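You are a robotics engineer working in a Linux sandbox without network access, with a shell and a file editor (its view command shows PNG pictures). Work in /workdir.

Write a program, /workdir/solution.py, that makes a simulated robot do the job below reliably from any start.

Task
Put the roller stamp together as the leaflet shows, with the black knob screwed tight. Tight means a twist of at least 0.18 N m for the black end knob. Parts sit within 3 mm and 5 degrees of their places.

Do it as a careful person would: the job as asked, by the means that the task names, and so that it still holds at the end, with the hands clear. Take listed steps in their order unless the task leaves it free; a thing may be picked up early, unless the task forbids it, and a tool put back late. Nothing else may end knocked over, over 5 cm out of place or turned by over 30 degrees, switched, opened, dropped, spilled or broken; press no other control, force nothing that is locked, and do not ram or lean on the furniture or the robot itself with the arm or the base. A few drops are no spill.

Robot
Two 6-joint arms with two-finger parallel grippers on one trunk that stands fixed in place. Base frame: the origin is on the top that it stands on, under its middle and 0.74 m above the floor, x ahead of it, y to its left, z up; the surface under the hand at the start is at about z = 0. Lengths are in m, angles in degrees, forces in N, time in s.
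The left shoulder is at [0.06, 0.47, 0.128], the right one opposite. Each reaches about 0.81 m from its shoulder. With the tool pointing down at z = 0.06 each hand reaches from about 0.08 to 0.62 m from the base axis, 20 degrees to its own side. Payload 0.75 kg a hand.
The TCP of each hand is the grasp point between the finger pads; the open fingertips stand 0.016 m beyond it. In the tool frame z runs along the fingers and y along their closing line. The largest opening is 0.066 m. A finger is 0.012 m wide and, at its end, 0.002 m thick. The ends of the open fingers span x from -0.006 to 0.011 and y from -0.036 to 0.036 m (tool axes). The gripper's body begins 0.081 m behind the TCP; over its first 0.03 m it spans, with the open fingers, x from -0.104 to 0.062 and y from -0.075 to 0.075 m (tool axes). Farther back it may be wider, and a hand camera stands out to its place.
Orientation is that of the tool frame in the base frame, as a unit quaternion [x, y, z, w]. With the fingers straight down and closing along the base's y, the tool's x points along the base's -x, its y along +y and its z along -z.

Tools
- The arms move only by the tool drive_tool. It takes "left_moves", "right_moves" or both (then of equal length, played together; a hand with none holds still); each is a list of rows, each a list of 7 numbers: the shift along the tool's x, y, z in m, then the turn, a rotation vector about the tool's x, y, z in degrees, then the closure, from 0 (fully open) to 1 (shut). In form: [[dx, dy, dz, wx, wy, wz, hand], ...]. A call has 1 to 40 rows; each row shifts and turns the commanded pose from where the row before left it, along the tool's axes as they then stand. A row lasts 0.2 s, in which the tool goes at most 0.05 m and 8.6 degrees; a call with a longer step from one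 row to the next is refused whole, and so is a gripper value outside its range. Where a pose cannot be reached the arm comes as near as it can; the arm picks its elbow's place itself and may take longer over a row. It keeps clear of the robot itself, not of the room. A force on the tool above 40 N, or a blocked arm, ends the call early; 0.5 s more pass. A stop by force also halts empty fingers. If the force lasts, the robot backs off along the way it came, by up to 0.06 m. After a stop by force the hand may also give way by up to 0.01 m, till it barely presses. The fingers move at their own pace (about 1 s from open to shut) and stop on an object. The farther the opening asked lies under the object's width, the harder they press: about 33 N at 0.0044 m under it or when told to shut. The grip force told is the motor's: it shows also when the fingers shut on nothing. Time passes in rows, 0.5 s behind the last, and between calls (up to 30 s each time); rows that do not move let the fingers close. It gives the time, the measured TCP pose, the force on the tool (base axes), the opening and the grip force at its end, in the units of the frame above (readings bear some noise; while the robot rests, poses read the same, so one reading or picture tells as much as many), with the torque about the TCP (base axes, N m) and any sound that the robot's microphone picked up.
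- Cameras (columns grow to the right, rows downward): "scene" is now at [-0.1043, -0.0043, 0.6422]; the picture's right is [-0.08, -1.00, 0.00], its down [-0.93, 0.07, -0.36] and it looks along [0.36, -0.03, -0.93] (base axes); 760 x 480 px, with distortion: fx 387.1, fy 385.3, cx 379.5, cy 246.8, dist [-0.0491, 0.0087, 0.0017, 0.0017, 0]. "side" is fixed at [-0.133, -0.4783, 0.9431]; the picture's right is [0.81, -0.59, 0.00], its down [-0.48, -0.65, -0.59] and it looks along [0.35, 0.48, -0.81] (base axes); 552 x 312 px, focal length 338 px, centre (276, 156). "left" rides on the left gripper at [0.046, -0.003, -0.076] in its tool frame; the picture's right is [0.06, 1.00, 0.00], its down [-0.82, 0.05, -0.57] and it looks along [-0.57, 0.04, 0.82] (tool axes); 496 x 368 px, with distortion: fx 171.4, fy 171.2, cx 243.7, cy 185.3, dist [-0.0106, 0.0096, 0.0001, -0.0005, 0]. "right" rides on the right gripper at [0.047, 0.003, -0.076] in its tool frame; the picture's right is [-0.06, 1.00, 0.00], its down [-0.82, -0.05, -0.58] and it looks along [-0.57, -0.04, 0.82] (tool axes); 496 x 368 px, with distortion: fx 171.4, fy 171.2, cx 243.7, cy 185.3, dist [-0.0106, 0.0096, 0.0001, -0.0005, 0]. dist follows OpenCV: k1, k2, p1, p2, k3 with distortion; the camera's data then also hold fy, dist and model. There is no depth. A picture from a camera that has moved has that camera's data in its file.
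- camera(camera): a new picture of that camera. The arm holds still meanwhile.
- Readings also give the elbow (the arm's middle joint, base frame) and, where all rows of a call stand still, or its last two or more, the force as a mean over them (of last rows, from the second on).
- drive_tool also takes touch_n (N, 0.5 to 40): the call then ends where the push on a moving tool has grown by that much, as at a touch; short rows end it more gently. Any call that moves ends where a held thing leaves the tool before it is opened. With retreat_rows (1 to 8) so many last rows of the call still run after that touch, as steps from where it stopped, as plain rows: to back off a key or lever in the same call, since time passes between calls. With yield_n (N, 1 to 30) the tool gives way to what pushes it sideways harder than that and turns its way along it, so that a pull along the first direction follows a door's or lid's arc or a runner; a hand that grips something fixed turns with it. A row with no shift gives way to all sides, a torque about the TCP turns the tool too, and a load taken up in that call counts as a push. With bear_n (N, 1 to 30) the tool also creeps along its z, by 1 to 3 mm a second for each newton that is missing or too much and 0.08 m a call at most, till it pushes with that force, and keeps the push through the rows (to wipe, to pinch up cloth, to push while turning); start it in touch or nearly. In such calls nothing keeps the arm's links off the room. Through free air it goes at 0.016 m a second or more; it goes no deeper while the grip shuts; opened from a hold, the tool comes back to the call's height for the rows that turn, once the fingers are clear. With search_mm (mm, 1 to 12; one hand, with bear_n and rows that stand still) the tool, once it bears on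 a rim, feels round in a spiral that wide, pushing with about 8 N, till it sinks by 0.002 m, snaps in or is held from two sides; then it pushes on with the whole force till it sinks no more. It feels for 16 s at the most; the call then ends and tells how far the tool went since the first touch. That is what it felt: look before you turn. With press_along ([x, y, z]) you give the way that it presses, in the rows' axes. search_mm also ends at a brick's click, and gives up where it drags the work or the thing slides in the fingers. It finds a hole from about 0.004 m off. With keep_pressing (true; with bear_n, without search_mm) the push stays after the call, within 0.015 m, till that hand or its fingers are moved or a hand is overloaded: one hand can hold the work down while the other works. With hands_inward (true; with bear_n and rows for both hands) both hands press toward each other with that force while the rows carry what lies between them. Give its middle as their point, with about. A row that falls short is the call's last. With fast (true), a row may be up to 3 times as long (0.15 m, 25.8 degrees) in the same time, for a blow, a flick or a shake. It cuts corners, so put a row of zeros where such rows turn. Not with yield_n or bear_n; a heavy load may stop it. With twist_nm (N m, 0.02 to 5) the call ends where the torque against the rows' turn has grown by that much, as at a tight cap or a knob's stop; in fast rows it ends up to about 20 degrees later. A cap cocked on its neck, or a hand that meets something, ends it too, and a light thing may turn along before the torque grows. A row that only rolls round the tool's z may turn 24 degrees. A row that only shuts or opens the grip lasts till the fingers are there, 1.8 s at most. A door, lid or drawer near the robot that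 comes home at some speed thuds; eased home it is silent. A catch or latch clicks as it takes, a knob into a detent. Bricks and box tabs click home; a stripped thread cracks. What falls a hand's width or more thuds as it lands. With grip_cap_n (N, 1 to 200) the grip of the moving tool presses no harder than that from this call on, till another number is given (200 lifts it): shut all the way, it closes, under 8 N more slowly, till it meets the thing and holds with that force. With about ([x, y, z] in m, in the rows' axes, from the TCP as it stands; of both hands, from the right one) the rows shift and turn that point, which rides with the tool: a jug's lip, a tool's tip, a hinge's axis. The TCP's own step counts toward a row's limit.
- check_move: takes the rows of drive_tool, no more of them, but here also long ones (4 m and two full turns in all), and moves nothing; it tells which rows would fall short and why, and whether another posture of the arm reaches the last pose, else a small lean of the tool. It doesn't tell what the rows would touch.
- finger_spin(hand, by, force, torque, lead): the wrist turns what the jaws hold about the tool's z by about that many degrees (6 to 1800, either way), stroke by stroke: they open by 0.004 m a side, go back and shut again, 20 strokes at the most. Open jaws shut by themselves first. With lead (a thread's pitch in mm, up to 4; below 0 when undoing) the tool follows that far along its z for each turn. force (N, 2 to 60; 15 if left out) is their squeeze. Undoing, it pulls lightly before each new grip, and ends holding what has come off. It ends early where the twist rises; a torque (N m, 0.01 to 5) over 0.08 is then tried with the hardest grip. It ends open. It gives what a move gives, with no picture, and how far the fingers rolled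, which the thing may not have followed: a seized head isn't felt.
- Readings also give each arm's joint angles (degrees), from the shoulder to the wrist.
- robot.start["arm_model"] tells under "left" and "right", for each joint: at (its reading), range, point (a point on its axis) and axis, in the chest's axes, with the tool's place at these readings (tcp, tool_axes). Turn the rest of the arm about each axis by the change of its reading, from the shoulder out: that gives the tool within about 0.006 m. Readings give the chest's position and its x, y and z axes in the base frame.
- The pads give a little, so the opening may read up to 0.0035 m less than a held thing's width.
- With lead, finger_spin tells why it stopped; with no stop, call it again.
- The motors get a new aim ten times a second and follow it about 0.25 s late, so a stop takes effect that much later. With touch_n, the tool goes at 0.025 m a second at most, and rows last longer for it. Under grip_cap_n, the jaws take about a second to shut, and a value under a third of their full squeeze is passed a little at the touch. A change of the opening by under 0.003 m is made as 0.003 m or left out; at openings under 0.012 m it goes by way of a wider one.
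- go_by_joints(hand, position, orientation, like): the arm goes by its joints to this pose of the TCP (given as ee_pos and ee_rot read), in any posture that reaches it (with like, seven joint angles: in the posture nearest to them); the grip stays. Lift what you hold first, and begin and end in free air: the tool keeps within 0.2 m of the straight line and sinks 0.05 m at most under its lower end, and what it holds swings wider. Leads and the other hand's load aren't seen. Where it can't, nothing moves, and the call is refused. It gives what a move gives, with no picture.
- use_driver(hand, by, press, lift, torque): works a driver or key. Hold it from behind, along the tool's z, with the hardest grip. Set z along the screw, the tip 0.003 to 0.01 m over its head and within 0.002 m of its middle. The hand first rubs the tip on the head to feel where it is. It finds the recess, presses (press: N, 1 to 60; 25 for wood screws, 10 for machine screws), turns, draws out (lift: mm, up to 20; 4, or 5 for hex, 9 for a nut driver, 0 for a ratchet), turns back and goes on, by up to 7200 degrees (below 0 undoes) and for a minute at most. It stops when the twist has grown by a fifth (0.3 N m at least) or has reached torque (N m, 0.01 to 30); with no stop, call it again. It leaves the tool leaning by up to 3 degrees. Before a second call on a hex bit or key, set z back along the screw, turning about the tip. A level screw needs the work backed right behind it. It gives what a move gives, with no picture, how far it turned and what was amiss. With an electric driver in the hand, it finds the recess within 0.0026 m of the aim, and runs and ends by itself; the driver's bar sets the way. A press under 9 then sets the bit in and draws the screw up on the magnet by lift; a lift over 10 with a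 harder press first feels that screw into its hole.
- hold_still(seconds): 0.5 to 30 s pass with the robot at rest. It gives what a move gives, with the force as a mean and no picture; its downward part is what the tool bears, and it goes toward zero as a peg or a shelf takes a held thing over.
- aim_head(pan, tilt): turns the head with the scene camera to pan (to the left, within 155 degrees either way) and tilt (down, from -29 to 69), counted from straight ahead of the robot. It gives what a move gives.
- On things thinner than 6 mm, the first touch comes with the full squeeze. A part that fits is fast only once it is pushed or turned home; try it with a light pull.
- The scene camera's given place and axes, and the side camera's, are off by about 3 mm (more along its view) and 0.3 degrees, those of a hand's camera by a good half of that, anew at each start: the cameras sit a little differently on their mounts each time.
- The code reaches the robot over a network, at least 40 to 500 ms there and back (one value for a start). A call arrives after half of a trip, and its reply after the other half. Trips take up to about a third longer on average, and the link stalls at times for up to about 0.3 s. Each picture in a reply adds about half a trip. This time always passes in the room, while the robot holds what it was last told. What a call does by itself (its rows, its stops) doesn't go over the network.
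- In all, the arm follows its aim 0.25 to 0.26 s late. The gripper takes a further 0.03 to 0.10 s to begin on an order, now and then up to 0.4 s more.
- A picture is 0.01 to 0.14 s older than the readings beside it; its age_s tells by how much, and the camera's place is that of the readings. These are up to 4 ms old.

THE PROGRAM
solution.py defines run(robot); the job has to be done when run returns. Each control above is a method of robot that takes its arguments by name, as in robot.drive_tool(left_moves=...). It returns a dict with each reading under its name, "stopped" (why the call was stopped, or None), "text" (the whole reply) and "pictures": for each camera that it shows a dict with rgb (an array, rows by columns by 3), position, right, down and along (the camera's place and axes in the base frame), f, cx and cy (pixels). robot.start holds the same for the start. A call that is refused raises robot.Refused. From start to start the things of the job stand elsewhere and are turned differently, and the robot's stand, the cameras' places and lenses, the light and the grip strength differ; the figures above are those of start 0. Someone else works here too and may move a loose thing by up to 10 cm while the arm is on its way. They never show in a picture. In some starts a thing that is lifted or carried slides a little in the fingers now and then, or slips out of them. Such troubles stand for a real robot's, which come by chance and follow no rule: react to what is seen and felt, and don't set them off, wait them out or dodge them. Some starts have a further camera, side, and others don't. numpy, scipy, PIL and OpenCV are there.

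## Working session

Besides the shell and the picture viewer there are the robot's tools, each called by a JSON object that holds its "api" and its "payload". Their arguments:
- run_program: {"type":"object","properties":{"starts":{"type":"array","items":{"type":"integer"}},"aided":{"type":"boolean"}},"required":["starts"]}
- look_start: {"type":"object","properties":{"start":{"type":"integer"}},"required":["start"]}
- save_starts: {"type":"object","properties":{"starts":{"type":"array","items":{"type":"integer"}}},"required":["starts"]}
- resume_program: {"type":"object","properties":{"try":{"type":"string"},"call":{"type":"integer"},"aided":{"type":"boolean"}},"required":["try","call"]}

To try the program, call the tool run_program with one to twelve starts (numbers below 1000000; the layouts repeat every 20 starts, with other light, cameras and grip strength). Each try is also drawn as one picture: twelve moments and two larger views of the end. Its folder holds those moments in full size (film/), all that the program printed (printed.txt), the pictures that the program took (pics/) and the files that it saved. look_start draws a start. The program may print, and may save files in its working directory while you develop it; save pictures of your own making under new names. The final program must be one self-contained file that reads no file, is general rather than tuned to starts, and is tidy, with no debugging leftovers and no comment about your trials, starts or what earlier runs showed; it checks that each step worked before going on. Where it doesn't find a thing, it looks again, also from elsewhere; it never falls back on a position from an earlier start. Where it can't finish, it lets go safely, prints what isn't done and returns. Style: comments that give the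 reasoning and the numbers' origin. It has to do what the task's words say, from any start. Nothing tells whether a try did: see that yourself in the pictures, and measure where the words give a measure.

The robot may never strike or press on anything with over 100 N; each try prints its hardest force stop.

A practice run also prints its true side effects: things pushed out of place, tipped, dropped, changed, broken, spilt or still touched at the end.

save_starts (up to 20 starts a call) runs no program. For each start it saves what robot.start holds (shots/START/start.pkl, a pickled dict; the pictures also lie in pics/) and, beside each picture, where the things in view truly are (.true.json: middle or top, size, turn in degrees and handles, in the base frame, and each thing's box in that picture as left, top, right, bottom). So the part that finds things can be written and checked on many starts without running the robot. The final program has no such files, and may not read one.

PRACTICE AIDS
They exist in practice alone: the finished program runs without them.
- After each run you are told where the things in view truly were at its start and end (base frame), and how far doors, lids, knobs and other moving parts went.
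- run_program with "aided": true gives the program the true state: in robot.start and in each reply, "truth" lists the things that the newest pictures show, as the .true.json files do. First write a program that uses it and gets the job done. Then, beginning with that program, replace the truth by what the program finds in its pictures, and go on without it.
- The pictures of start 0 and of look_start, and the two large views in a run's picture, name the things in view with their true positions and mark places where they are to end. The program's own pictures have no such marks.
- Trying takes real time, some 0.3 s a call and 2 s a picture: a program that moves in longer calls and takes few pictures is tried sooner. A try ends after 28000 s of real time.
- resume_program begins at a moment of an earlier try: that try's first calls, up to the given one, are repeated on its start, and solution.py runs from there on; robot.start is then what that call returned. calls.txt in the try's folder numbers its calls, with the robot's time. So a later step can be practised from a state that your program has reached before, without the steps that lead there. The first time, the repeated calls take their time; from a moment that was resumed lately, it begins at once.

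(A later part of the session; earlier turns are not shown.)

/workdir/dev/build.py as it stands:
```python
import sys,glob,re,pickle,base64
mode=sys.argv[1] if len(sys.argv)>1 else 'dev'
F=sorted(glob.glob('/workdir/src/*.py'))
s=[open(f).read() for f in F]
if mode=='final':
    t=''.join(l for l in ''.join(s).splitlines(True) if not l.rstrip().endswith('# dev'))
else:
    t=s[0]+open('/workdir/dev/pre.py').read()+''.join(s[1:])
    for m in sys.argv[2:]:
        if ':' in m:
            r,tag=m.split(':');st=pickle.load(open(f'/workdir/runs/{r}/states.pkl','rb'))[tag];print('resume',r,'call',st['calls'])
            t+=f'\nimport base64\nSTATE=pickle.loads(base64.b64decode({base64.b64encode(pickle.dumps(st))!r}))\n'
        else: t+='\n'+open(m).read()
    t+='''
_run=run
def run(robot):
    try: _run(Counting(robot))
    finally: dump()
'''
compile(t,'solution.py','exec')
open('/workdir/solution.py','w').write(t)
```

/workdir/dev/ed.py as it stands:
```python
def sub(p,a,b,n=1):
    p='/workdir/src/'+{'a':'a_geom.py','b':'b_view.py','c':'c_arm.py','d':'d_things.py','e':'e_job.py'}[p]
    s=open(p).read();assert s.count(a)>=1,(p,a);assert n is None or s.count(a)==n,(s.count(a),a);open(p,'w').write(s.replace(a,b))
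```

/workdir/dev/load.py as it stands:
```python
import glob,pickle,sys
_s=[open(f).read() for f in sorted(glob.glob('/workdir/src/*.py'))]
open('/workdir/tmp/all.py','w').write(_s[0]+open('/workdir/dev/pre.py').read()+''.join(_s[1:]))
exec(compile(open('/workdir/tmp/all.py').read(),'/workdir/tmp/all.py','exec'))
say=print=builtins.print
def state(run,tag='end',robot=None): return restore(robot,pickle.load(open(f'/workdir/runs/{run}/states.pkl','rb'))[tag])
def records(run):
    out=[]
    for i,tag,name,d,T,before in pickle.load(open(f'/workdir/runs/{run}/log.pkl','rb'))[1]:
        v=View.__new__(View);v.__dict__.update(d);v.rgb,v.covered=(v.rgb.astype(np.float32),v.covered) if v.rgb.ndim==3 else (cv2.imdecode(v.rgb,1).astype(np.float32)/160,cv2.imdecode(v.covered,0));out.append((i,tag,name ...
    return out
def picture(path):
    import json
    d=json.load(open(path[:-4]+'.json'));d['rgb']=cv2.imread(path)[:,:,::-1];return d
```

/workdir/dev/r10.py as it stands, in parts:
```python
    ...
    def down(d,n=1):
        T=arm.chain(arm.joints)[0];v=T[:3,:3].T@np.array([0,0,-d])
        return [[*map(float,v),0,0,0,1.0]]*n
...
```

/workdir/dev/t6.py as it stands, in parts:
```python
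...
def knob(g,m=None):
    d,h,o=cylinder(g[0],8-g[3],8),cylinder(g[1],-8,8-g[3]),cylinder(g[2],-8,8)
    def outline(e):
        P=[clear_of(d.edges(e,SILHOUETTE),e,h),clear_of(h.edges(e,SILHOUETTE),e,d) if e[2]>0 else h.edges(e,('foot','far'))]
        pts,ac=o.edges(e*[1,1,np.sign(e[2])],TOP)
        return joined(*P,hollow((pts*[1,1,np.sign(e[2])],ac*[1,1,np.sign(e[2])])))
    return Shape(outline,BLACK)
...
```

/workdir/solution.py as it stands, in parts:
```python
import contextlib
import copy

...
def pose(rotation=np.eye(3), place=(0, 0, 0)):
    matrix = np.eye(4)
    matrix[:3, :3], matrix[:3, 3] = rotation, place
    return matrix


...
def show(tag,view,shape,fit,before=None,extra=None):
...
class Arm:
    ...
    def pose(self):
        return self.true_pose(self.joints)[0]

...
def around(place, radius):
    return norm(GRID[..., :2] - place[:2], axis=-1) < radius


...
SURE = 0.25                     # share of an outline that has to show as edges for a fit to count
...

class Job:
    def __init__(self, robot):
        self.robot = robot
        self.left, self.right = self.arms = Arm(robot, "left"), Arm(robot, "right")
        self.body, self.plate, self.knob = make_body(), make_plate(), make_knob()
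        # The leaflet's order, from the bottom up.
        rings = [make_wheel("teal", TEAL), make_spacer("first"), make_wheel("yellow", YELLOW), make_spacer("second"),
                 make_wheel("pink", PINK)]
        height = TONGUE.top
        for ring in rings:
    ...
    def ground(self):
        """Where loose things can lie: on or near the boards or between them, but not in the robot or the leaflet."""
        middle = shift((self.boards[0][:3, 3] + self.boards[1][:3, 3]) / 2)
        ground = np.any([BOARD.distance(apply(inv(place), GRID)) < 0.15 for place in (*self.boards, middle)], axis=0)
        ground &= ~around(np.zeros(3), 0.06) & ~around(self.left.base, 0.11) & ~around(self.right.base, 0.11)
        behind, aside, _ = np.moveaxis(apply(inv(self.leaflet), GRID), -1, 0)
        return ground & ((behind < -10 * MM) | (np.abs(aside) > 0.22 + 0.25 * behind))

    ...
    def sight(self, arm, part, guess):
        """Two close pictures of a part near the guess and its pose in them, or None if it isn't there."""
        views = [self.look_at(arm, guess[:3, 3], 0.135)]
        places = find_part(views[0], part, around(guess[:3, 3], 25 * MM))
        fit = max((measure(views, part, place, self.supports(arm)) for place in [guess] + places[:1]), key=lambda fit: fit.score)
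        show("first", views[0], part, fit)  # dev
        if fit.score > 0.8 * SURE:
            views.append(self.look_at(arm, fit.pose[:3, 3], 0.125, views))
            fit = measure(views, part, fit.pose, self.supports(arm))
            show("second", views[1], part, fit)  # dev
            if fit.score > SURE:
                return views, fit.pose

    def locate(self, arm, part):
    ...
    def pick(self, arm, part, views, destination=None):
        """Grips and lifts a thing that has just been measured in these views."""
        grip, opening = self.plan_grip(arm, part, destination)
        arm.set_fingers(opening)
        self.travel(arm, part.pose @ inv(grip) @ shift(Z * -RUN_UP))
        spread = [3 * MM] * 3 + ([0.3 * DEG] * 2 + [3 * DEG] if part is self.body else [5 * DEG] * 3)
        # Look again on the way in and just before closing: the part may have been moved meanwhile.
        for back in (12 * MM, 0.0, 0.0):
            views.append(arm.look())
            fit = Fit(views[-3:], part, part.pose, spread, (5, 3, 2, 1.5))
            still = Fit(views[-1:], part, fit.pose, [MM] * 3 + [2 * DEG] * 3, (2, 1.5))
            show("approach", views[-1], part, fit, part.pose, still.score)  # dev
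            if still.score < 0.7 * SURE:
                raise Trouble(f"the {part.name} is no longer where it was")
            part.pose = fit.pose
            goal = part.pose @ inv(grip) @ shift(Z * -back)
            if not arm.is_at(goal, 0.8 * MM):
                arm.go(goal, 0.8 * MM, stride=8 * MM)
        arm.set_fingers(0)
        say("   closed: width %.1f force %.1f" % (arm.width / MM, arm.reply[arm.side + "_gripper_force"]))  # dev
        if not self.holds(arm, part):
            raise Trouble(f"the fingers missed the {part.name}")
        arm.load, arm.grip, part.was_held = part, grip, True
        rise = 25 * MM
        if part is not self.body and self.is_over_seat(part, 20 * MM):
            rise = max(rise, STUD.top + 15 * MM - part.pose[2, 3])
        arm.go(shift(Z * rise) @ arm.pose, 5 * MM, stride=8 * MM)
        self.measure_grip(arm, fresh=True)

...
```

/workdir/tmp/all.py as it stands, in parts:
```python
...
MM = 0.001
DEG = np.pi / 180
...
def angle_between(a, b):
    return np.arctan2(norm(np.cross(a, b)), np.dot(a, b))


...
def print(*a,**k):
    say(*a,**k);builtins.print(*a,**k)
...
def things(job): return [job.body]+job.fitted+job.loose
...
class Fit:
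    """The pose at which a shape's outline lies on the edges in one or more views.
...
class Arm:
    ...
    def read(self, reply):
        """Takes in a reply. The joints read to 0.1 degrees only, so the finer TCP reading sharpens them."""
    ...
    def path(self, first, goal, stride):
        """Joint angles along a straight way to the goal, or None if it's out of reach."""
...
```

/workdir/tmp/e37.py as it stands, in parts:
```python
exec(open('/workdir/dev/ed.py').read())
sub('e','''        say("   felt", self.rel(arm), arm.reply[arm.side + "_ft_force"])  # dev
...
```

View /workdir/tmp/a.png

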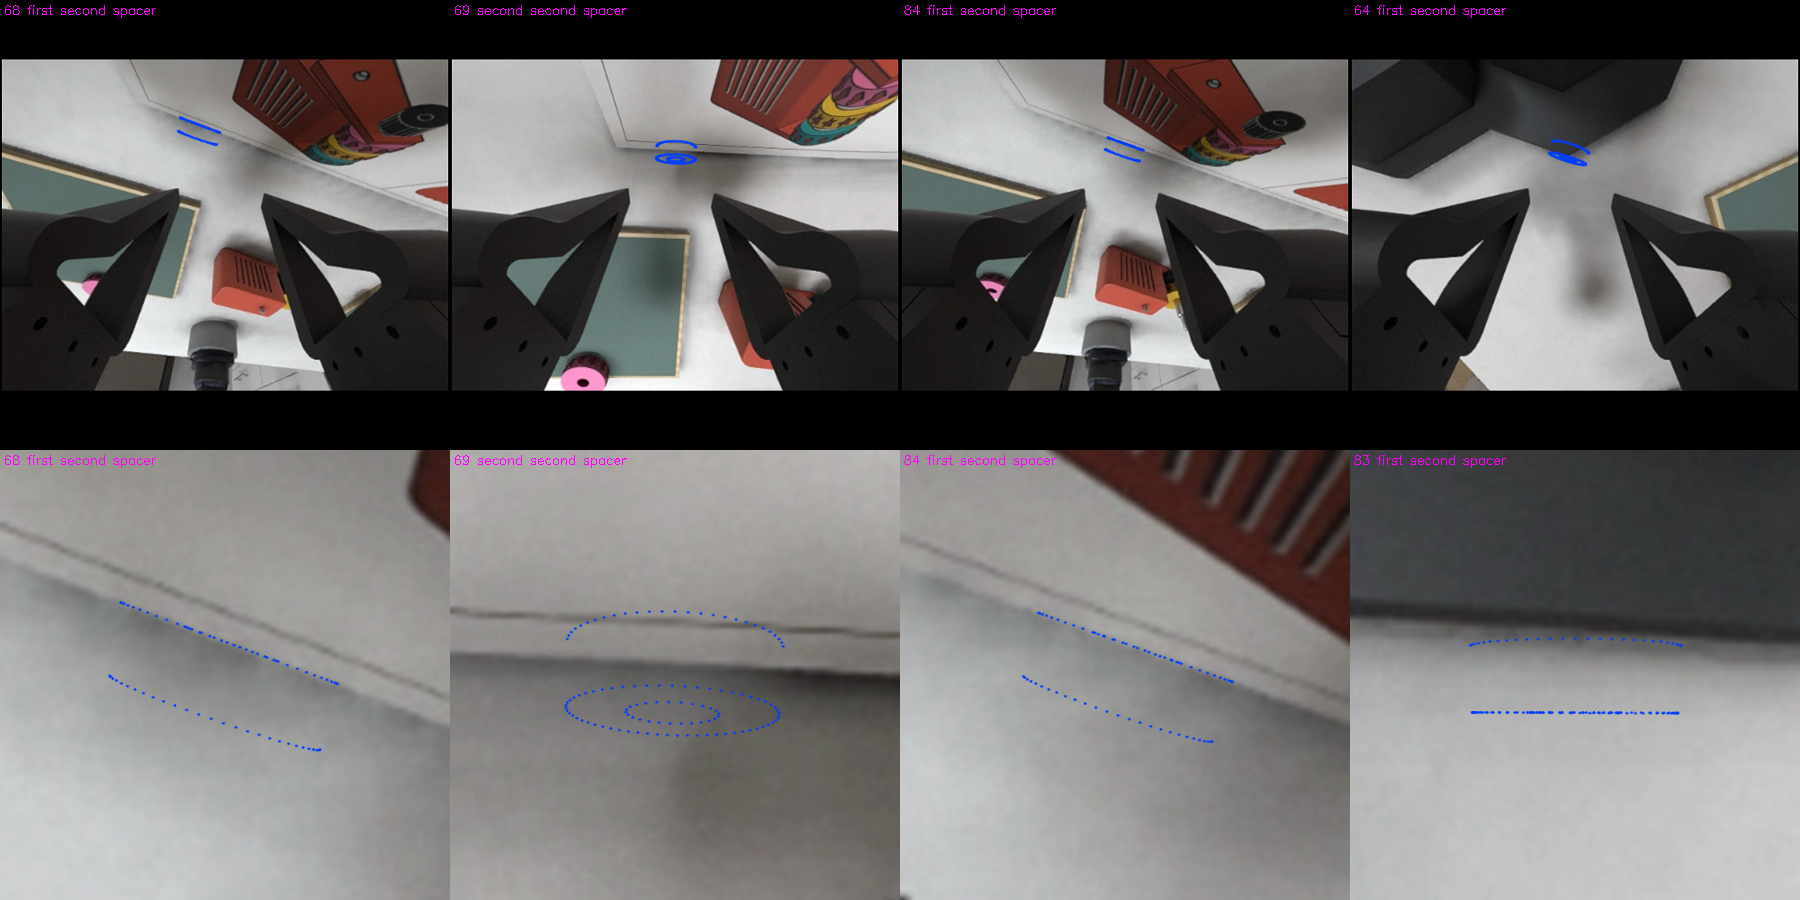

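```bash
cd /workdir && cat > tmp/c18.py <<'EOF'
exec(open('/workdir/dev/load.py').read())
import os
out=[]
for r in sorted(glob.glob('/workdir/runs/03[345]_*')):
    if not os.path.exists(r+'/log.pkl'): continue
    n=r.split('/')[-1];R=records(n);T_={t.name:t for t in things(state(n))}
    for i,x in enumerate(R):
        if x[1]=='second':
            part=T_[x[2]];s=[Fit([v],part,x[4],[MM]*3+[2*DEG]*3,(2,1.5)).score for v in (R[i-1][3],x[3])]
            out.append((round(min(s),2),n,i,x[2],np.round(s,2).tolist(),round(angle_between(x[4][:3,2],Z)/DEG),(x[4][:2,3]/MM).round().tolist()))
out.sort();print(len(out))
for o in out[:32]: print(o)
EOF
python tmp/c18.py
```

```text
276
(np.float64(0.07), '034_start36', 67, 'second spacer', [0.07, 0.14], 66, [290.0, -90.0])
(np.float64(0.08), '035_start117', 124, 'second spacer', [0.44, 0.08], 81, [356.0, 145.0])
(np.float64(0.09), '035_start117', 109, 'second spacer', [0.48, 0.09], 82, [357.0, 105.0])
(np.float64(0.09), '035_start117', 112, 'second spacer', [0.45, 0.09], 83, [356.0, 145.0])
(np.float64(0.09), '035_start117', 138, 'second spacer', [0.37, 0.09], 82, [357.0, 111.0])
(np.float64(0.1), '034_start36', 69, 'second spacer', [0.1, 0.11], 87, [265.0, -86.0])
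(np.float64(0.1), '035_start117', 69, 'second spacer', [0.37, 0.1], 86, [356.0, 120.0])
(np.float64(0.1), '035_start117', 85, 'second spacer', [0.45, 0.1], 84, [357.0, 87.0])
(np.float64(0.12), '035_start117', 80, 'second spacer', [0.39, 0.12], 82, [357.0, 121.0])
(np.float64(0.12), '035_start117', 129, 'second spacer', [0.47, 0.12], 86, [356.0, 113.0])
(np.float64(0.12), '035_start117', 141, 'second spacer', [0.37, 0.12], 83, [356.0, 147.0])
(np.float64(0.13), '035_start117', 100, 'second spacer', [0.4, 0.13], 87, [356.0, 105.0])
(np.float64(0.16), '035_start117', 82, 'second spacer', [0.21, 0.16], 81, [18.0, 366.0])
(np.float64(0.27), '035_start106', 122, 'knob', [0.35, 0.27], 86, [241.0, -236.0])
(np.float64(0.28), '034_start53', 133, 'knob', [0.58, 0.28], 3, [250.0, -334.0])
(np.float64(0.29), '033_start26', 127, 'knob', [0.43, 0.29], 91, [239.0, -229.0])
(np.float64(0.31), '035_start106', 129, 'knob', [0.63, 0.31], 2, [242.0, -232.0])
(np.float64(0.37), '035_start117', 131, 'knob', [0.55, 0.37], 3, [284.0, -348.0])
(np.float64(0.38), '033_start26', 134, 'knob', [0.38, 0.38], 88, [247.0, -236.0])
(np.float64(0.38), '034_start27', 122, 'knob', [0.55, 0.38], 5, [273.0, -286.0])
(np.float64(0.42), '033_start29', 116, 'knob', [0.43, 0.42], 3, [213.0, -222.0])
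(np.float64(0.42), '035_start114', 120, 'knob', [0.55, 0.42], 4, [179.0, -255.0])
(np.float64(0.43), '034_start50', 142, 'knob', [0.43, 0.49], 1, [218.0, -223.0])
(np.float64(0.43), '035_start100', 44, 'first spacer', [0.43, 0.55], 2, [205.0, -27.0])
(np.float64(0.44), '034_start36', 133, 'knob', [0.56, 0.44], 4, [238.0, -192.0])
(np.float64(0.44), '034_start52', 10, 'teal wheel', [0.63, 0.44], 0, [177.0, 177.0])
(np.float64(0.44), '035_start107', 47, 'yellow wheel', [0.6, 0.44], 0, [187.0, 165.0])
(np.float64(0.45), '033_start38', 122, 'knob', [0.48, 0.45], 4, [199.0, -297.0])
(np.float64(0.45), '035_start104', 113, 'knob', [0.45, 0.61], 88, [355.0, -300.0])
(np.float64(0.46), '033_start25', 134, 'knob', [0.62, 0.46], 7, [168.0, -236.0])
(np.float64(0.46), '033_start29', 101, 'side plate', [0.57, 0.46], 10, [238.0, -105.0])
(np.float64(0.46), '033_start34', 122, 'knob', [0.56, 0.46], 4, [181.0, -254.0])
```

```bash
cd /workdir && cat > tmp/e38.py <<'EOF'
exec(open('/workdir/dev/ed.py').read())
sub('e','''class Job:
''','''def lies_at(view, thing, placed):
    """Whether this picture by itself shows the thing at that pose."""
    return Fit([view], thing, placed, [MM] * 3 + [2 * DEG] * 3, (2, 1.5)).score > 0.7 * SURE


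class Job:
''')
sub('e','''            if fit.score > SURE:
                return views, fit.pose
''','''            # Seen edge-on, a ring's outline fits any straight edge, but it does so from one side only.
            if fit.score > SURE and all(lies_at(view, part, fit.pose) for view in views):
                return views, fit.pose
''')
sub('e','''            still = Fit(views[-1:], part, fit.pose, [MM] * 3 + [2 * DEG] * 3, (2, 1.5))
            show("approach", views[-1], part, fit, part.pose, still.score)  # dev
            if still.score < 0.7 * SURE:
''','''            show("approach", views[-1], part, fit, part.pose)  # dev
            if not lies_at(views[-1], part, fit.pose):
''')
sub('e','~around(self.left.base, 0.11) & ~around(self.right.base, 0.11)','~around(self.left.base, 0.12) & ~around(self.right.base, 0.12)')
sub('a','import contextlib\n','''"""Puts the roller stamp together: teal wheel, spacer, yellow wheel, spacer, pink wheel, side plate, black knob.

The parts have about half a millimetre of play on their shafts, while the arms' readings are off by several.
So the head's camera only finds things roughly. Each arm is first calibrated against the two boards with its own
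camera, which then measures the part, the grip and the body by fitting their outlines; the last bit is felt for.
The body is stood where both hands reach it, and the left hand holds it while the right one screws the knob down.
"""
import contextlib
''')
EOF
python tmp/e38.py; python dev/build.py final; wc solution.py; awk 'length>132' solution.py | wc -l; awk '{print length}' solution.py | sort -n | tail -3; grep -nE "dev|say\(|show\(|DEBUG|LOG|mark\(|truth" solution.py; cat > tmp/unused.py <<'EOF'
import ast,sys,collections,builtins
src=open('/workdir/solution.py').read();t=ast.parse(src)
loads=collections.Counter(n.id for n in ast.walk(t) if isinstance(n,ast.Name) and isinstance(n.ctx,ast.Load))
attrs=collections.Counter(n.attr for n in ast.walk(t) if isinstance(n,ast.Attribute) and isinstance(n.ctx,ast.Load))
for n in ast.walk(t):
    if isinstance(n,(ast.FunctionDef,ast.ClassDef)) and not loads[n.name] and not attrs[n.name]: print('unused def',n.name)
    if isinstance(n,ast.Attribute) and isinstance(n.ctx,ast.Store) and not attrs[n.attr]: print('unused attr',n.attr,n.lineno)
    if isinstance(n,ast.FunctionDef):
        L={m.id for m in ast.walk(n) if isinstance(m,ast.Name) and isinstance(m.ctx,ast.Load)}
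        for m in ast.walk(n):
            if isinstance(m,ast.Name) and isinstance(m.ctx,ast.Store) and m.id not in L and m.id!='_': print('unused var',n.name,m.id,m.lineno)
            if isinstance(m,ast.ExceptHandler) and m.name and not any(isinstance(k,ast.Name) and k.id==m.name for k in ast.walk(m)): print('unused exc',n.name,m.lineno)
        for a in n.args.args:
            if a.arg not in L and a.arg!='self': print('unused arg',n.name,a.arg)
for n in t.body:
    if isinstance(n,ast.Assign):
        for m in ast.walk(n):
            if isinstance(m,ast.Name) and isinstance(m.ctx,ast.Store) and not loads[m.id]: print('unused global',m.id)
stores={n.id for n in ast.walk(t) if isinstance(n,ast.Name) and isinstance(n.ctx,ast.Store)}|{n.name for n in ast.walk(t) if isinstance(n,(ast.FunctionDef,ast.ClassDef,ast.ExceptHandler))}|{a.arg for a in ast.walk(t) if isinstance(a,ast.arg)}|{(a.asname or a.name) for a in ast.walk(t) if isinstance(a,ast.alias)}
print('undefined',[k for k in loads if k not in stores and not hasattr(builtins,k)])
EOF
python tmp/unused.py
```

```text
 1800 12347 94578 solution.py
6
135
138
140
unused def run
unused exc calibrate 1133
unused exc locate 1188
undefined []
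```

```bash
cd /workdir && wc -l solution.py src/*.py && python tmp/unused.py; grep -n "except Trouble as trouble" -A4 src/e_job.py | head -100
```

```text
  1800 solution.py
    86 src/a_geom.py
   261 src/b_view.py
   262 src/c_arm.py
   273 src/d_things.py
   956 src/e_job.py
  3638 total
unused def run
unused exc calibrate 1133
unused exc locate 1188
undefined []
260:            except Trouble as trouble:
261-                say("   tour", stop, trouble)  # dev
262-                continue
263-            view = arm.look()
264-            rough = len(sightings) < 3
--
320:            except Trouble as trouble:
321-                say("   guess", trouble)  # dev
322-                continue
323-            if sighting is None:
324-                continue
```

```bash
cd /workdir && sed -n 1,520p solution.py
```

```text
"""Puts the roller stamp together: teal wheel, spacer, yellow wheel, spacer, pink wheel, side plate, black knob.

The parts have about half a millimetre of play on their shafts, while the arms' readings are off by several.
So the head's camera only finds things roughly. Each arm is first calibrated against the two boards with its own
camera, which then measures the part, the grip and the body by fitting their outlines; the last bit is felt for.
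The body is stood where both hands reach it, and the left hand holds it while the right one screws the knob down.
"""
import contextlib
import copy

import cv2
import numpy as np
from scipy import ndimage
from scipy.optimize import least_squares
from scipy.spatial.transform import Rotation

MM = 0.001
DEG = np.pi / 180
X, Y, Z = np.eye(3)
inv = np.linalg.inv
norm = np.linalg.norm


# ---------------------------------------------------------------- geometry

def unit(v):
    return v / np.maximum(norm(v, axis=-1, keepdims=True), 1e-12)


def pose(rotation=np.eye(3), place=(0, 0, 0)):
    matrix = np.eye(4)
    matrix[:3, :3], matrix[:3, 3] = rotation, place
    return matrix


def shift(vector):
    return pose(place=vector)


def turn(vector):
    """Rotation matrix of a rotation vector."""
    return cv2.Rodrigues(np.asarray(vector, float))[0]


def turn_vector(rotation):
    return Rotation.from_matrix(rotation).as_rotvec()


def turn_onto(a, b):
    """The smallest rotation that takes direction a to direction b."""
    return turn(unit(np.cross(a, b)) * angle_between(a, b))


def angle_between(a, b):
    return np.arctan2(norm(np.cross(a, b)), np.dot(a, b))


def heading(direction):
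    return np.arctan2(direction[1], direction[0])


def wrapped(angle):
    return (angle + np.pi) % (2 * np.pi) - np.pi


def apply(matrix, points):
    return np.asarray(points) @ matrix[:3, :3].T + matrix[:3, 3]


def moved(matrix, step):
    """The pose shifted by step[:3] and turned about its own origin by step[3:], both in base axes."""
    return pose(turn(step[3:6]) @ matrix[:3, :3], matrix[:3, 3] + step[:3])


def gap(start, end):
    """The step that moved() needs to get from one pose to another."""
    return np.r_[end[:3, 3] - start[:3, 3], turn_vector(end[:3, :3] @ start[:3, :3].T)]


def upright(place, yaw=0.0):
    return pose(turn(Z * yaw), place)


def pointing_down(camera_side, lean=0.0):
    """Tool axes with the fingers down and the camera toward a heading; lean swings the tips to the camera's side."""
    return turn(Z * camera_side) @ np.diag([1.0, -1.0, -1.0]) @ turn(Y * lean)


# ---------------------------------------------------------------- pictures

def tint(red, green, blue, spread, palest=0.55):
    """A test for a material by its share of each colour, which shadows leave alone and gloss only pales."""
    hue = np.array([red, green, blue], np.float32) - 1 / 3

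    def likeness(rgb):
        off = (rgb + 0.01) / (rgb.sum(-1, keepdims=True) + 0.03) - 1 / 3
        depth = np.clip(off @ hue / max(hue @ hue, 1e-9), palest, 1.4)
        return np.exp(-0.5 * ((off - depth[..., None] * hue) ** 2).sum(-1) / spread ** 2)
    return likeness


def ramp(value, zero, one):
    return np.clip((value - zero) / (one - zero), 0, 1)


# Colours as measured with the table set to (1, 1, 1).
TEAL = tint(0.15, 0.41, 0.44, 0.035, 0.65)
YELLOW = tint(0.47, 0.39, 0.14, 0.025, 0.75)
PINK = tint(0.43, 0.24, 0.33, 0.022, 0.65)
RED = tint(0.57, 0.24, 0.19, 0.025, 0.45)
FELT = tint(0.297, 0.359, 0.344, 0.014, 0.9)
WOOD = tint(0.39, 0.345, 0.265, 0.015, 0.7)
GREY = tint(1 / 3, 1 / 3, 1 / 3, 0.025)


def WHITE(rgb):
    return GREY(rgb) * ramp(rgb.min(-1), 0.15, 0.5)


def BLACK(rgb):
    return ramp(rgb.max(-1), 0.48, 0.28)


def GLOSSY_BLACK(rgb):
    """Gloss makes the knob as bright as the felt, but never as green."""
    red, green = rgb[..., 0], rgb[..., 1]
    return ramp(rgb.max(-1), 0.65, 0.4) * ramp((green - red) / (green + red + 0.15), 0.08, 0.04)


class View:
    """A picture in the table's white, with the camera's lens and pose."""

    def __init__(self, picture):
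        rgb = picture["rgb"].astype(np.float32)
        sample = rgb[::4, ::4].reshape(-1, 3)
        pale = sample.min(1)
        self.rgb = rgb / np.median(sample[pale >= np.percentile(pale, 80)], axis=0).astype(np.float32)
        axes = np.array([picture["right"], picture["down"], picture["along"]]).T
        self.pose = pose(Rotation.from_matrix(axes).as_matrix(), picture["position"])
        self.lens = np.array([[picture["f"], 0, picture["cx"]],
                              [0, picture.get("fy", picture["f"]), picture["cy"]], [0, 0, 1.0]])
        self.bend = np.array(picture.get("dist", np.zeros(5)), float)
        self.covered = np.zeros(rgb.shape[:2], np.uint8)

    @property
    def eye(self):
        return self.pose[:3, 3]

    def pixels(self, points):
        """Where points of the base frame show; those far outside the field of view land off the picture."""
        local = (np.asarray(points) - self.eye) @ self.pose[:3, :3]
        depth = np.maximum(local[..., 2], 1e-4)
        x, y = np.clip(local[..., 0] / depth, -2.5, 2.5), np.clip(local[..., 1] / depth, -2.5, 2.5)
        k1, k2, p1, p2, k3 = self.bend
        r2 = np.minimum(x * x + y * y, 3.5)
        scale = 1 + r2 * (k1 + r2 * (k2 + r2 * k3))
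        bent = np.stack([x * scale + 2 * p1 * x * y + p2 * (r2 + 2 * x * x),
                         y * scale + 2 * p2 * x * y + p1 * (r2 + 2 * y * y)], -1)
        return bent * np.diag(self.lens)[:2] + self.lens[:2, 2]

    def colours(self, pixels):
        """Colours at a 2-D array of pixel places."""
        return cv2.remap(self.rgb, pixels.astype(np.float32), None, cv2.INTER_LINEAR, borderMode=cv2.BORDER_REPLICATE)

    def shows(self, pixels):
        """Which pixel places lie in the picture and not behind something known."""
        height, width = self.covered.shape
        column, row = np.round(pixels[..., 0]).astype(int), np.round(pixels[..., 1]).astype(int)
        inside = (column > 2) & (column < width - 3) & (row > 2) & (row < height - 3)
        return inside & (self.covered[np.clip(row, 0, height - 1), np.clip(column, 0, width - 1)] == 0)

    def paint(self, mask, points, margin=0):
        """Marks the convex hull of the points in a mask of the picture's size."""
        hull = cv2.convexHull(np.round(self.pixels(points) * 16).astype(np.int32))
        cv2.fillConvexPoly(mask, hull, 1, shift=4)
        if margin:
            cv2.polylines(mask, [hull], True, 1, 2 * margin, shift=4)
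        return mask


# ---------------------------------------------------------------- outlines and their fit

def beyond(a, b):
    """Signed distance from the quadrant in which a and b are both negative."""
    return np.hypot(np.maximum(a, 0), np.maximum(b, 0)) + np.minimum(np.maximum(a, b), 0)


class Prism:
    """An upright solid over a rectangle with rounded corners; a circle is the limiting case. Sizes in mm."""

    def __init__(self, back, front, half_width, radii, bottom, top, bevel=0.0, pitch=1.5):
        corners = [(front - radii[1], 1, radii[1]), (back + radii[0], 1, radii[0]),
                   (back + radii[0], -1, radii[0]), (front - radii[1], -1, radii[1])]
        angles = np.linspace(0, 90 * DEG, 25) + np.arange(4)[:, None] * 90 * DEG
        path = np.concatenate([x + 1j * side * (half_width - radius) + (radius - bevel) * np.exp(1j * arc)
                               for (x, side, radius), arc in zip(corners, angles)])
        path, angles = np.r_[path, path[0]], np.r_[angles.ravel(), 360 * DEG]
        length = np.r_[0, np.cumsum(np.abs(np.diff(path)))]
        marks = np.linspace(0, length[-1], max(20, int(length[-1] / pitch)), endpoint=False)
        path, angles = np.interp(marks, length, path), np.interp(marks, length, angles)
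        self.rim = np.c_[path.real, path.imag, 0 * marks] * MM
        self.outward = np.c_[np.cos(angles), np.sin(angles), 0 * marks]
        self.bottom, self.top, self.bevel = (bottom + bevel) * MM, (top - bevel) * MM, bevel * MM
        self.corners = np.vstack([self.rim + self.outward * self.bevel + Z * z * MM for z in (bottom, top)])
        self.middle = np.array([back + front, 0, bottom + top]) * MM / 2
        self.half, self.radii = np.array([front - back, 2 * half_width, top - bottom]) * MM / 2, np.array(radii) * MM

    def distance(self, points):
        """How far the points are from the solid; below zero inside it."""
        points = points - self.middle
        radius = np.where(points[..., 0] < 0, *self.radii)
        x, y, above = np.moveaxis(np.abs(points) - self.half, -1, 0)
        beside = beyond(x + radius, y + radius) - radius
        return beyond(beside, above)

    def edges(self, eye, kinds):
        """Points on the edges seen from the eye, and for each the direction out of the solid, across the sight line.

        Kinds: 'far' and 'near' halves of the top's rim, the 'foot', and the two 'flanks' of the silhouette.
        """
        facing = ((eye - self.rim) * self.outward).sum(1) > 0
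        along = np.cross(Z, self.outward)
        above, below = eye[2] > self.top, eye[2] < self.bottom
        top, foot = self.rim + Z * self.top, self.rim + Z * self.bottom
        flanks = np.flatnonzero(facing != np.roll(facing, 1))
        heights = np.arange(self.bottom + MM, self.top - 0.5 * MM, 1.5 * MM)
        lines = {"far": (top[facing != above], along[facing != above] * (1 if above else -1)),
                 "near": (top[facing & above], along[facing & above]),
                 "foot": (foot[facing != below], along[facing != below] * (-1 if below else 1)),
                 "flanks": ((self.rim[flanks, None] + Z * heights[:, None]).reshape(-1, 3),
                            np.repeat(np.where(facing[flanks], -1, 1), len(heights))[:, None] * Z)}
        points, tangents = (np.vstack([lines[kind][i] for kind in kinds]) for i in (0, 1))
        across = unit(np.cross(tangents, eye - points))
        return points + across * self.bevel, across

    def blocks(self, eye, points):
        """Which sight lines from the eye through the points meet the solid."""
        rays = points - eye
        normals = np.vstack([self.outward, Z, -Z])
        room = np.r_[((self.rim - eye) * self.outward).sum(1), self.top - eye[2], eye[2] - self.bottom] + self.bevel
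        speed = rays @ normals.T
        with np.errstate(divide="ignore", invalid="ignore"):
            at = room / speed
        return np.where(speed < 0, at, 0).max(1) < np.where(speed > 0, at, np.inf).min(1)


def cylinder(radius, bottom, top, x=0.0):
    return Prism(x - radius, x + radius, radius, (radius, radius), bottom, top)


TOP = ("far", "near")
SILHOUETTE = ("far", "foot", "flanks")


def joined(*pieces):
    return tuple(np.vstack(column) for column in zip(*pieces))


def hollow(piece):
    """An outline with its material on the other side: a hole, or a pin in front of the material."""
    return piece[0], -piece[1]


def clear_of(piece, eye, *solids):
    keep = ~np.any([solid.blocks(eye, piece[0] + piece[1] * 0.5 * MM) for solid in solids], axis=0)
    return piece[0][keep], piece[1][keep]


def match_edges(view, shape, placed, reach, slide=(0.0, 0.0)):
    """Seeks the picture's edge across each visible point of an outline, up to reach pixels away.

    An edge is a peak of the colour gradient that has the shape's material just inside it.
    Returns the points (base frame), their outward directions scaled to pixels per metre, the search
    directions in the picture, the offsets found (pixels) and the edges' strengths (0 to 1).
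    """
    points, across = shape.outline(apply(inv(placed), view.eye))
    points, across = apply(placed, points), across @ placed[:3, :3].T
    pixels = view.pixels(points)
    stretch = (view.pixels(points + across * 1e-5) - pixels) / 1e-5
    pixels += slide
    seen = view.shows(pixels) | shape.in_hand
    points, across, pixels, stretch = points[seen], across[seen], pixels[seen], stretch[seen]
    way = unit(stretch)
    if not seen.any():
        return points, across, way, np.zeros(0), np.zeros(0)
    steps = np.arange(-reach - 3, reach + 3.01, 0.25)
    colours = view.colours(pixels[:, None] + steps[:, None] * way[:, None])
    slope = 4 * norm(ndimage.gaussian_filter1d(colours, 2.5, axis=1, order=1, mode="nearest"), axis=2)
    before, here, after = slope[:, 11:-13], slope[:, 12:-12], slope[:, 13:-11]
    inside = np.roll(colours, 4 * shape.inset, axis=1)[:, 12:-12]
    strength = here / (here + shape.contrast) * shape.material(inside) * ((here >= before) & (here > after))
    best = np.arange(len(points)), np.argmax(strength * np.exp(-0.5 * (steps[12:-12] / reach) ** 2), axis=1)
    summit = 0.5 * (before - after)[best] / np.minimum((before - 2 * here + after)[best], -1e-6)
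    offsets = steps[12:-12][best[1]] + 0.25 * np.clip(summit, -0.5, 0.5)
    return points, across * norm(stretch, axis=1)[:, None], way, offsets, strength[best]


class Fit:
    """The pose at which a shape's outline lies on the edges in one or more views.

    prior is the expected pose and spread its uncertainty (x, y, z, and turns about them). The last view
    is the reference; each earlier one may slide by about a pixel, the error left in its camera's pose.
    """

    def __init__(self, views, shape, prior, spread, reaches=(8, 5, 3, 2, 1.5), start=None):
        self.pose = prior if start is None else start
        extras = np.zeros((len(views), 3))
        # Per view: the slide, and a blur's outward push on all edges (pixels).
        stiffness = np.tile([1 / 1.0, 1 / 1.0, 1 / 0.2], (len(views), 1))
        stiffness[-1, :2] = 1e3
        stiffness = np.r_[1 / np.asarray(spread), stiffness.ravel()]
        for reach in reaches:
            self.matches = [match_edges(view, shape, self.pose, reach, extra[:2]) for view, extra in zip(views, extras)]
            rows = []
            for i, (points, across, way, offsets, strength) in enumerate(self.matches):
                own = np.zeros((len(points), len(views), 3))
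                own[:, i] = np.c_[way, np.ones(len(points))]
                rows.append(np.c_[across, np.cross(points - self.pose[:3, 3], across),
                                  own.reshape(len(points), extras.size), offsets - extras[i, 2], strength])
            rows = np.vstack(rows)
            slopes, offsets, strength = rows[:, :-2], rows[:, -2], rows[:, -1]
            state = np.r_[gap(prior, self.pose), extras.ravel()]
            step = np.zeros(len(state))
            for scale in reach * np.array([0.7, 0.5, 0.35, 0.25, 0.25]):
                # Neighbouring points err together, so each counts as good to twice the scale only.
                weights = strength / (1 + ((offsets - slopes @ step) / scale) ** 2) ** 2 / (2 * scale) ** 2
                normal = slopes.T @ (slopes * weights[:, None]) + np.diag(stiffness ** 2)
                step = np.linalg.solve(normal, slopes.T @ (weights * offsets) - stiffness ** 2 * state)
            self.pose = moved(self.pose, step)
            extras += step[6:].reshape(-1, 3)
        self.count = len(offsets)
        self.score = np.sum(strength * np.exp(-0.5 * ((offsets - slopes @ step) / 0.5) ** 2)) / max(self.count, 30)


class Shape:
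    """What a thing looks like: its outline as seen from an eye in its own frame, and its material.

    An edge counts half if its colour changes by the contrast per pixel. The knob shows faintly on the dark felt.
    The material is sampled inset pixels inside the edge: a soft lens smears the wood's colour far into the pale-toned felt.
    """

    def __init__(self, outline, material, in_hand=False):
        self.outline, self.material, self.in_hand = outline, material, in_hand
        self.contrast = 0.03 if material is GLOSSY_BLACK else 0.08
        self.inset = 3 if material is FELT else 2


# ---------------------------------------------------------------- the arm

OPEN = 66 * MM                  # the largest opening
TIP = 16.3 * MM                 # the fingertips' ends along the tool's z
PAD = 3 * MM                    # the middle of a fingertip along the tool's x


def finger_lines(width, side):
    """Three straight edges of a finger that its camera sees, as pairs of ends in the tool frame."""
    ends = np.array([[[-20.0, 5.1, -35.0], [-2.7, 0.3, 13.0]],
                     [[0.0, 0.0, 16.3], [5.5, 0.0, 16.3]],
                     [[8.3, 5.5, 13.0], [13.7, 15.2, -12.0]]]) * MM
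    return (ends + Y * width / 2) * [1, side, 1]


def fingers_shape(width):
    def outline(eye):
        pieces = []
        for side in (1, -1):
            for (start, end), count in zip(finger_lines(width, side), (25, 10, 20)):
                points = np.linspace(start, end, count)
                pieces.append((points, unit(np.cross((start - end) * side, eye - points))))
        return joined(*pieces)
    return Shape(outline, BLACK)


def hand_points(width):
    """Points all over the hand in the tool frame: the tapered fingers, then rail, bracket, camera and wrist."""
    points = [(x, side * (y + width / MM / 2), TIP / MM - depth)
              for depth in (0, 4, 9, 15, 22, 30, 40, 52, 66) for side in (1, -1)
              for x in np.linspace(-2 - 0.37 * depth, 8 + 0.25 * depth, 3) for y in (0.1 * depth, 3 + 0.42 * depth)]
    points += [(x, side * y, z) for side in (1, -1)
               for x, y, z in ((22, 75, -81), (-22, 75, -81), (22, 75, -111), (-22, 75, -111), (0, 0, -81), (22, 35, -81),
                               (-22, 35, -81), (-104, 38, -83), (-104, 0, -83), (-120, 38, -125), (-120, 0, -125),
                               (-65, 38, -105), (62, 12, -80), (48, 12, -72), (40, 40, -200), (-40, 40, -200))]
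    return np.array(points) * MM


class Arm:
    """One arm. Poses here are true ones: the motors' readings corrected by what the hand's camera has shown."""

    JOINTS = [0, 1, 3, 4, 5, 6]         # the third of the seven readings is a dummy

    def __init__(self, robot, side):
        self.robot, self.side = robot, side
        start = robot.start
        model = start["arm_model"][side]
        chest = pose(np.array(start["chest axes"]).T, start["chest position"])
        self.zero = np.array(model["at"])[self.JOINTS] * DEG
        self.limits = np.array(model["range"])[self.JOINTS].T * DEG
        self.limits[0, [2, 4]] = 18 * DEG, 6 * DEG      # drive_tool can't work with the elbow or the wrist straight
        self.points = apply(chest, np.array(model["point"])[self.JOINTS])
        self.axes = unit(np.array(model["axis"])[self.JOINTS] @ chest[:3, :3].T)
        self.rest = chest @ pose(Rotation.from_matrix(np.array(model["tool_axes"]).T).as_matrix(), model["tcp"])
        self.base = self.points[0] * [1, 1, 0]
        self.offset, self.sag = np.zeros(6), np.zeros(6)
        # A joint comes to rest off its command by a bias that depends on the posture, plus the play that
        # friction leaves against its last direction. A Kalman filter per joint keeps track of the two.
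        self.trail = np.c_[np.zeros(6), [0.27, 0.45, 0.38, 0.12, 0.07, 0.26]] * DEG
        self.doubt = np.tile(np.diag([0.5, 0.12]) * DEG, (6, 1, 1)) ** 2
        self.closure = 0.0
        self.mount = None               # the camera's pose in the tool frame
        self.boards = None              # where this arm finds the boards
        self.load = None                # the thing in the hand, and its pose in the tool frame
        self.grip = None
        self.read(start)
        self.command = self.joints
        self.told_mount = inv(self.chain(self.joints)[0]) @ View(start["pictures"][side]).pose

    def chain(self, joints):
        """The tool's pose at these joint angles, and its Jacobian."""
        rotation, place, axes, points = np.eye(3), np.zeros(3), [], []
        for axis, point, angle in zip(self.axes, self.points, joints - self.zero):
            axes.append(rotation @ axis)
            points.append(rotation @ point + place)
            rotation = rotation @ turn(axis * angle)
            place = points[-1] - rotation @ point
        tool = pose(rotation, place) @ self.rest
        return tool, np.c_[np.cross(axes, tool[:3, 3] - np.array(points)), axes].T

    def true_pose(self, joints):
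        """Each joint is off by a constant, and bends with the lever that gravity has on it."""
        return self.chain(joints + self.offset + self.sag * self.chain(joints)[1][2])

    def read(self, reply):
        """Takes in a reply. The joints read to 0.1 degrees only, so the finer TCP reading sharpens them."""
        self.reply = reply
        self.width = reply[self.side + "_gripper_width"]
        joints = np.array(reply[self.side + "_joint angles"])[self.JOINTS] * DEG
        told = pose(Rotation.from_quat(reply[self.side + "_ee_rot"]).as_matrix(), reply[self.side + "_ee_pos"])
        tool, jacobian = self.chain(joints)
        trust = np.repeat([10.0, 0.7], 3)
        self.joints = joints + np.linalg.lstsq(np.vstack([jacobian * trust[:, None], np.eye(6)]),
                                               np.r_[gap(tool, told) * trust, np.zeros(6)], rcond=None)[0]

    @property
    def pose(self):
        return self.true_pose(self.joints)[0]

    @property
    def has_landed(self):
        """The joints' friction reads as up to 5 N upward; more means that the hand rests on something."""
        return self.reply[self.side + "_ft_force"][2] > 6

    def solve(self, goal, joints=None, margin=DEG):
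        """Joint angles for a pose, elbow up and that far inside the joints' ranges, or None."""
        if joints is None:
            joints = self.zero.copy()
            joints[0] += wrapped(heading(goal[:3, 3] - 0.2 * goal[:3, 2] - self.base)
                                 - heading(self.rest[:3, 3] - self.base)) * self.axes[0, 2]
            tool = self.chain(joints)[0]
            joints[5] += turn_vector(tool[:3, :3].T @ turn_onto(goal[:3, 2], tool[:3, 2]) @ goal[:3, :3])[2]
        for _ in range(25):
            tool, jacobian = self.true_pose(joints)
            error = gap(tool, goal)
            if np.abs(error).max() < 2e-5:
                joints = wrapped(joints)
                return joints if np.all((joints > self.limits[0] + margin) & (joints < self.limits[1] - margin)) else None
            step = np.linalg.solve(jacobian.T @ jacobian + 1e-5 * np.eye(6), jacobian.T @ error)
            joints = joints + step / max(1, np.abs(step).max() / 0.4)
        return None

    def drive(self, rows, **options):
        """Sends rows of six numbers, with the present closure. Tells why they ended early, if they did."""
        rows = [[float(value) for value in (*row, self.closure)] for row in rows]
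        for first in range(0, len(rows), 40):
            self.read(self.robot.drive_tool(**{self.side + "_moves": rows[first:first + 40]}, **options))
            if self.reply["stopped"] or "out of reach" in self.reply["text"]:
                return self.reply["stopped"] or "it fell short"
        return None

    def path(self, first, goal, stride):
        """Joint angles along a straight way to the goal, or None if it's out of reach."""
        start, last = self.true_pose(first)[0][:3, 3], self.solve(goal)
        if last is None:
            return None
        count = int(max(norm(goal[:3, 3] - start) / stride, np.abs(last - first).max() / (6 * DEG))) + 1
        stations = []
        for share in np.linspace(0, 1, count + 1)[1:]:
            # The orientation follows the joints' own way, so the wrist never turns through its stop.
            between = first + share * (last - first)
            joints = self.solve(pose(self.true_pose(between)[0][:3, :3], start + share * (goal[:3, 3] - start)), between)
            stations.append(between if joints is None else joints)
        return stations

    def move(self, goal, stride=30 * MM, free=True):
        """One straight move, with each joint's command led by what it will trail. Tells whether it was stopped.

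        Only moves that are known to end in free air teach the filter: it would take a contact for a bias.
        """
        first, rows = self.joints, []
        stations = self.path(first, goal, stride)
        if stations is None:
            raise Trouble(f"the {self.side} hand can't reach {np.round(goal[:3, 3], 3)}")
        bias, play = self.trail[:, 0], np.maximum(self.trail[:, 1], 0.03 * DEG)
        lead = np.clip((self.command - first - bias) / play, -1, 1)
        for before, joints in zip([first] + stations, stations):
            lead = np.clip(lead + (joints - before) / (0.04 * DEG), -1, 1)
            command = joints + bias + lead * play
            step = inv(self.chain(self.command)[0]) @ self.chain(command)[0]
            self.command = command
            spin = turn_vector(step[:3, :3])
            parts = int(max(norm(step[:3, 3]) / (49 * MM), norm(spin) / (8.5 * DEG))) + 1
            rows += [[*(turn(-spin * i / parts) @ step[:3, 3] / parts), *(spin / parts / DEG)] for i in range(parts)]
        stopped = self.drive(rows)
        if not stopped and not self.is_at(goal, 40 * MM):
            stopped = "it went astray"
        self.doubt += np.diag([0.1 * DEG + 0.015 * np.abs(self.joints - first).max(), 0.01 * DEG]) ** 2
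        if stopped:
            self.lose_track()
        elif free and not self.has_landed:
            slopes = np.c_[np.ones(6), lead]
            shared = np.einsum("jab,jb->ja", self.doubt, slopes)
```

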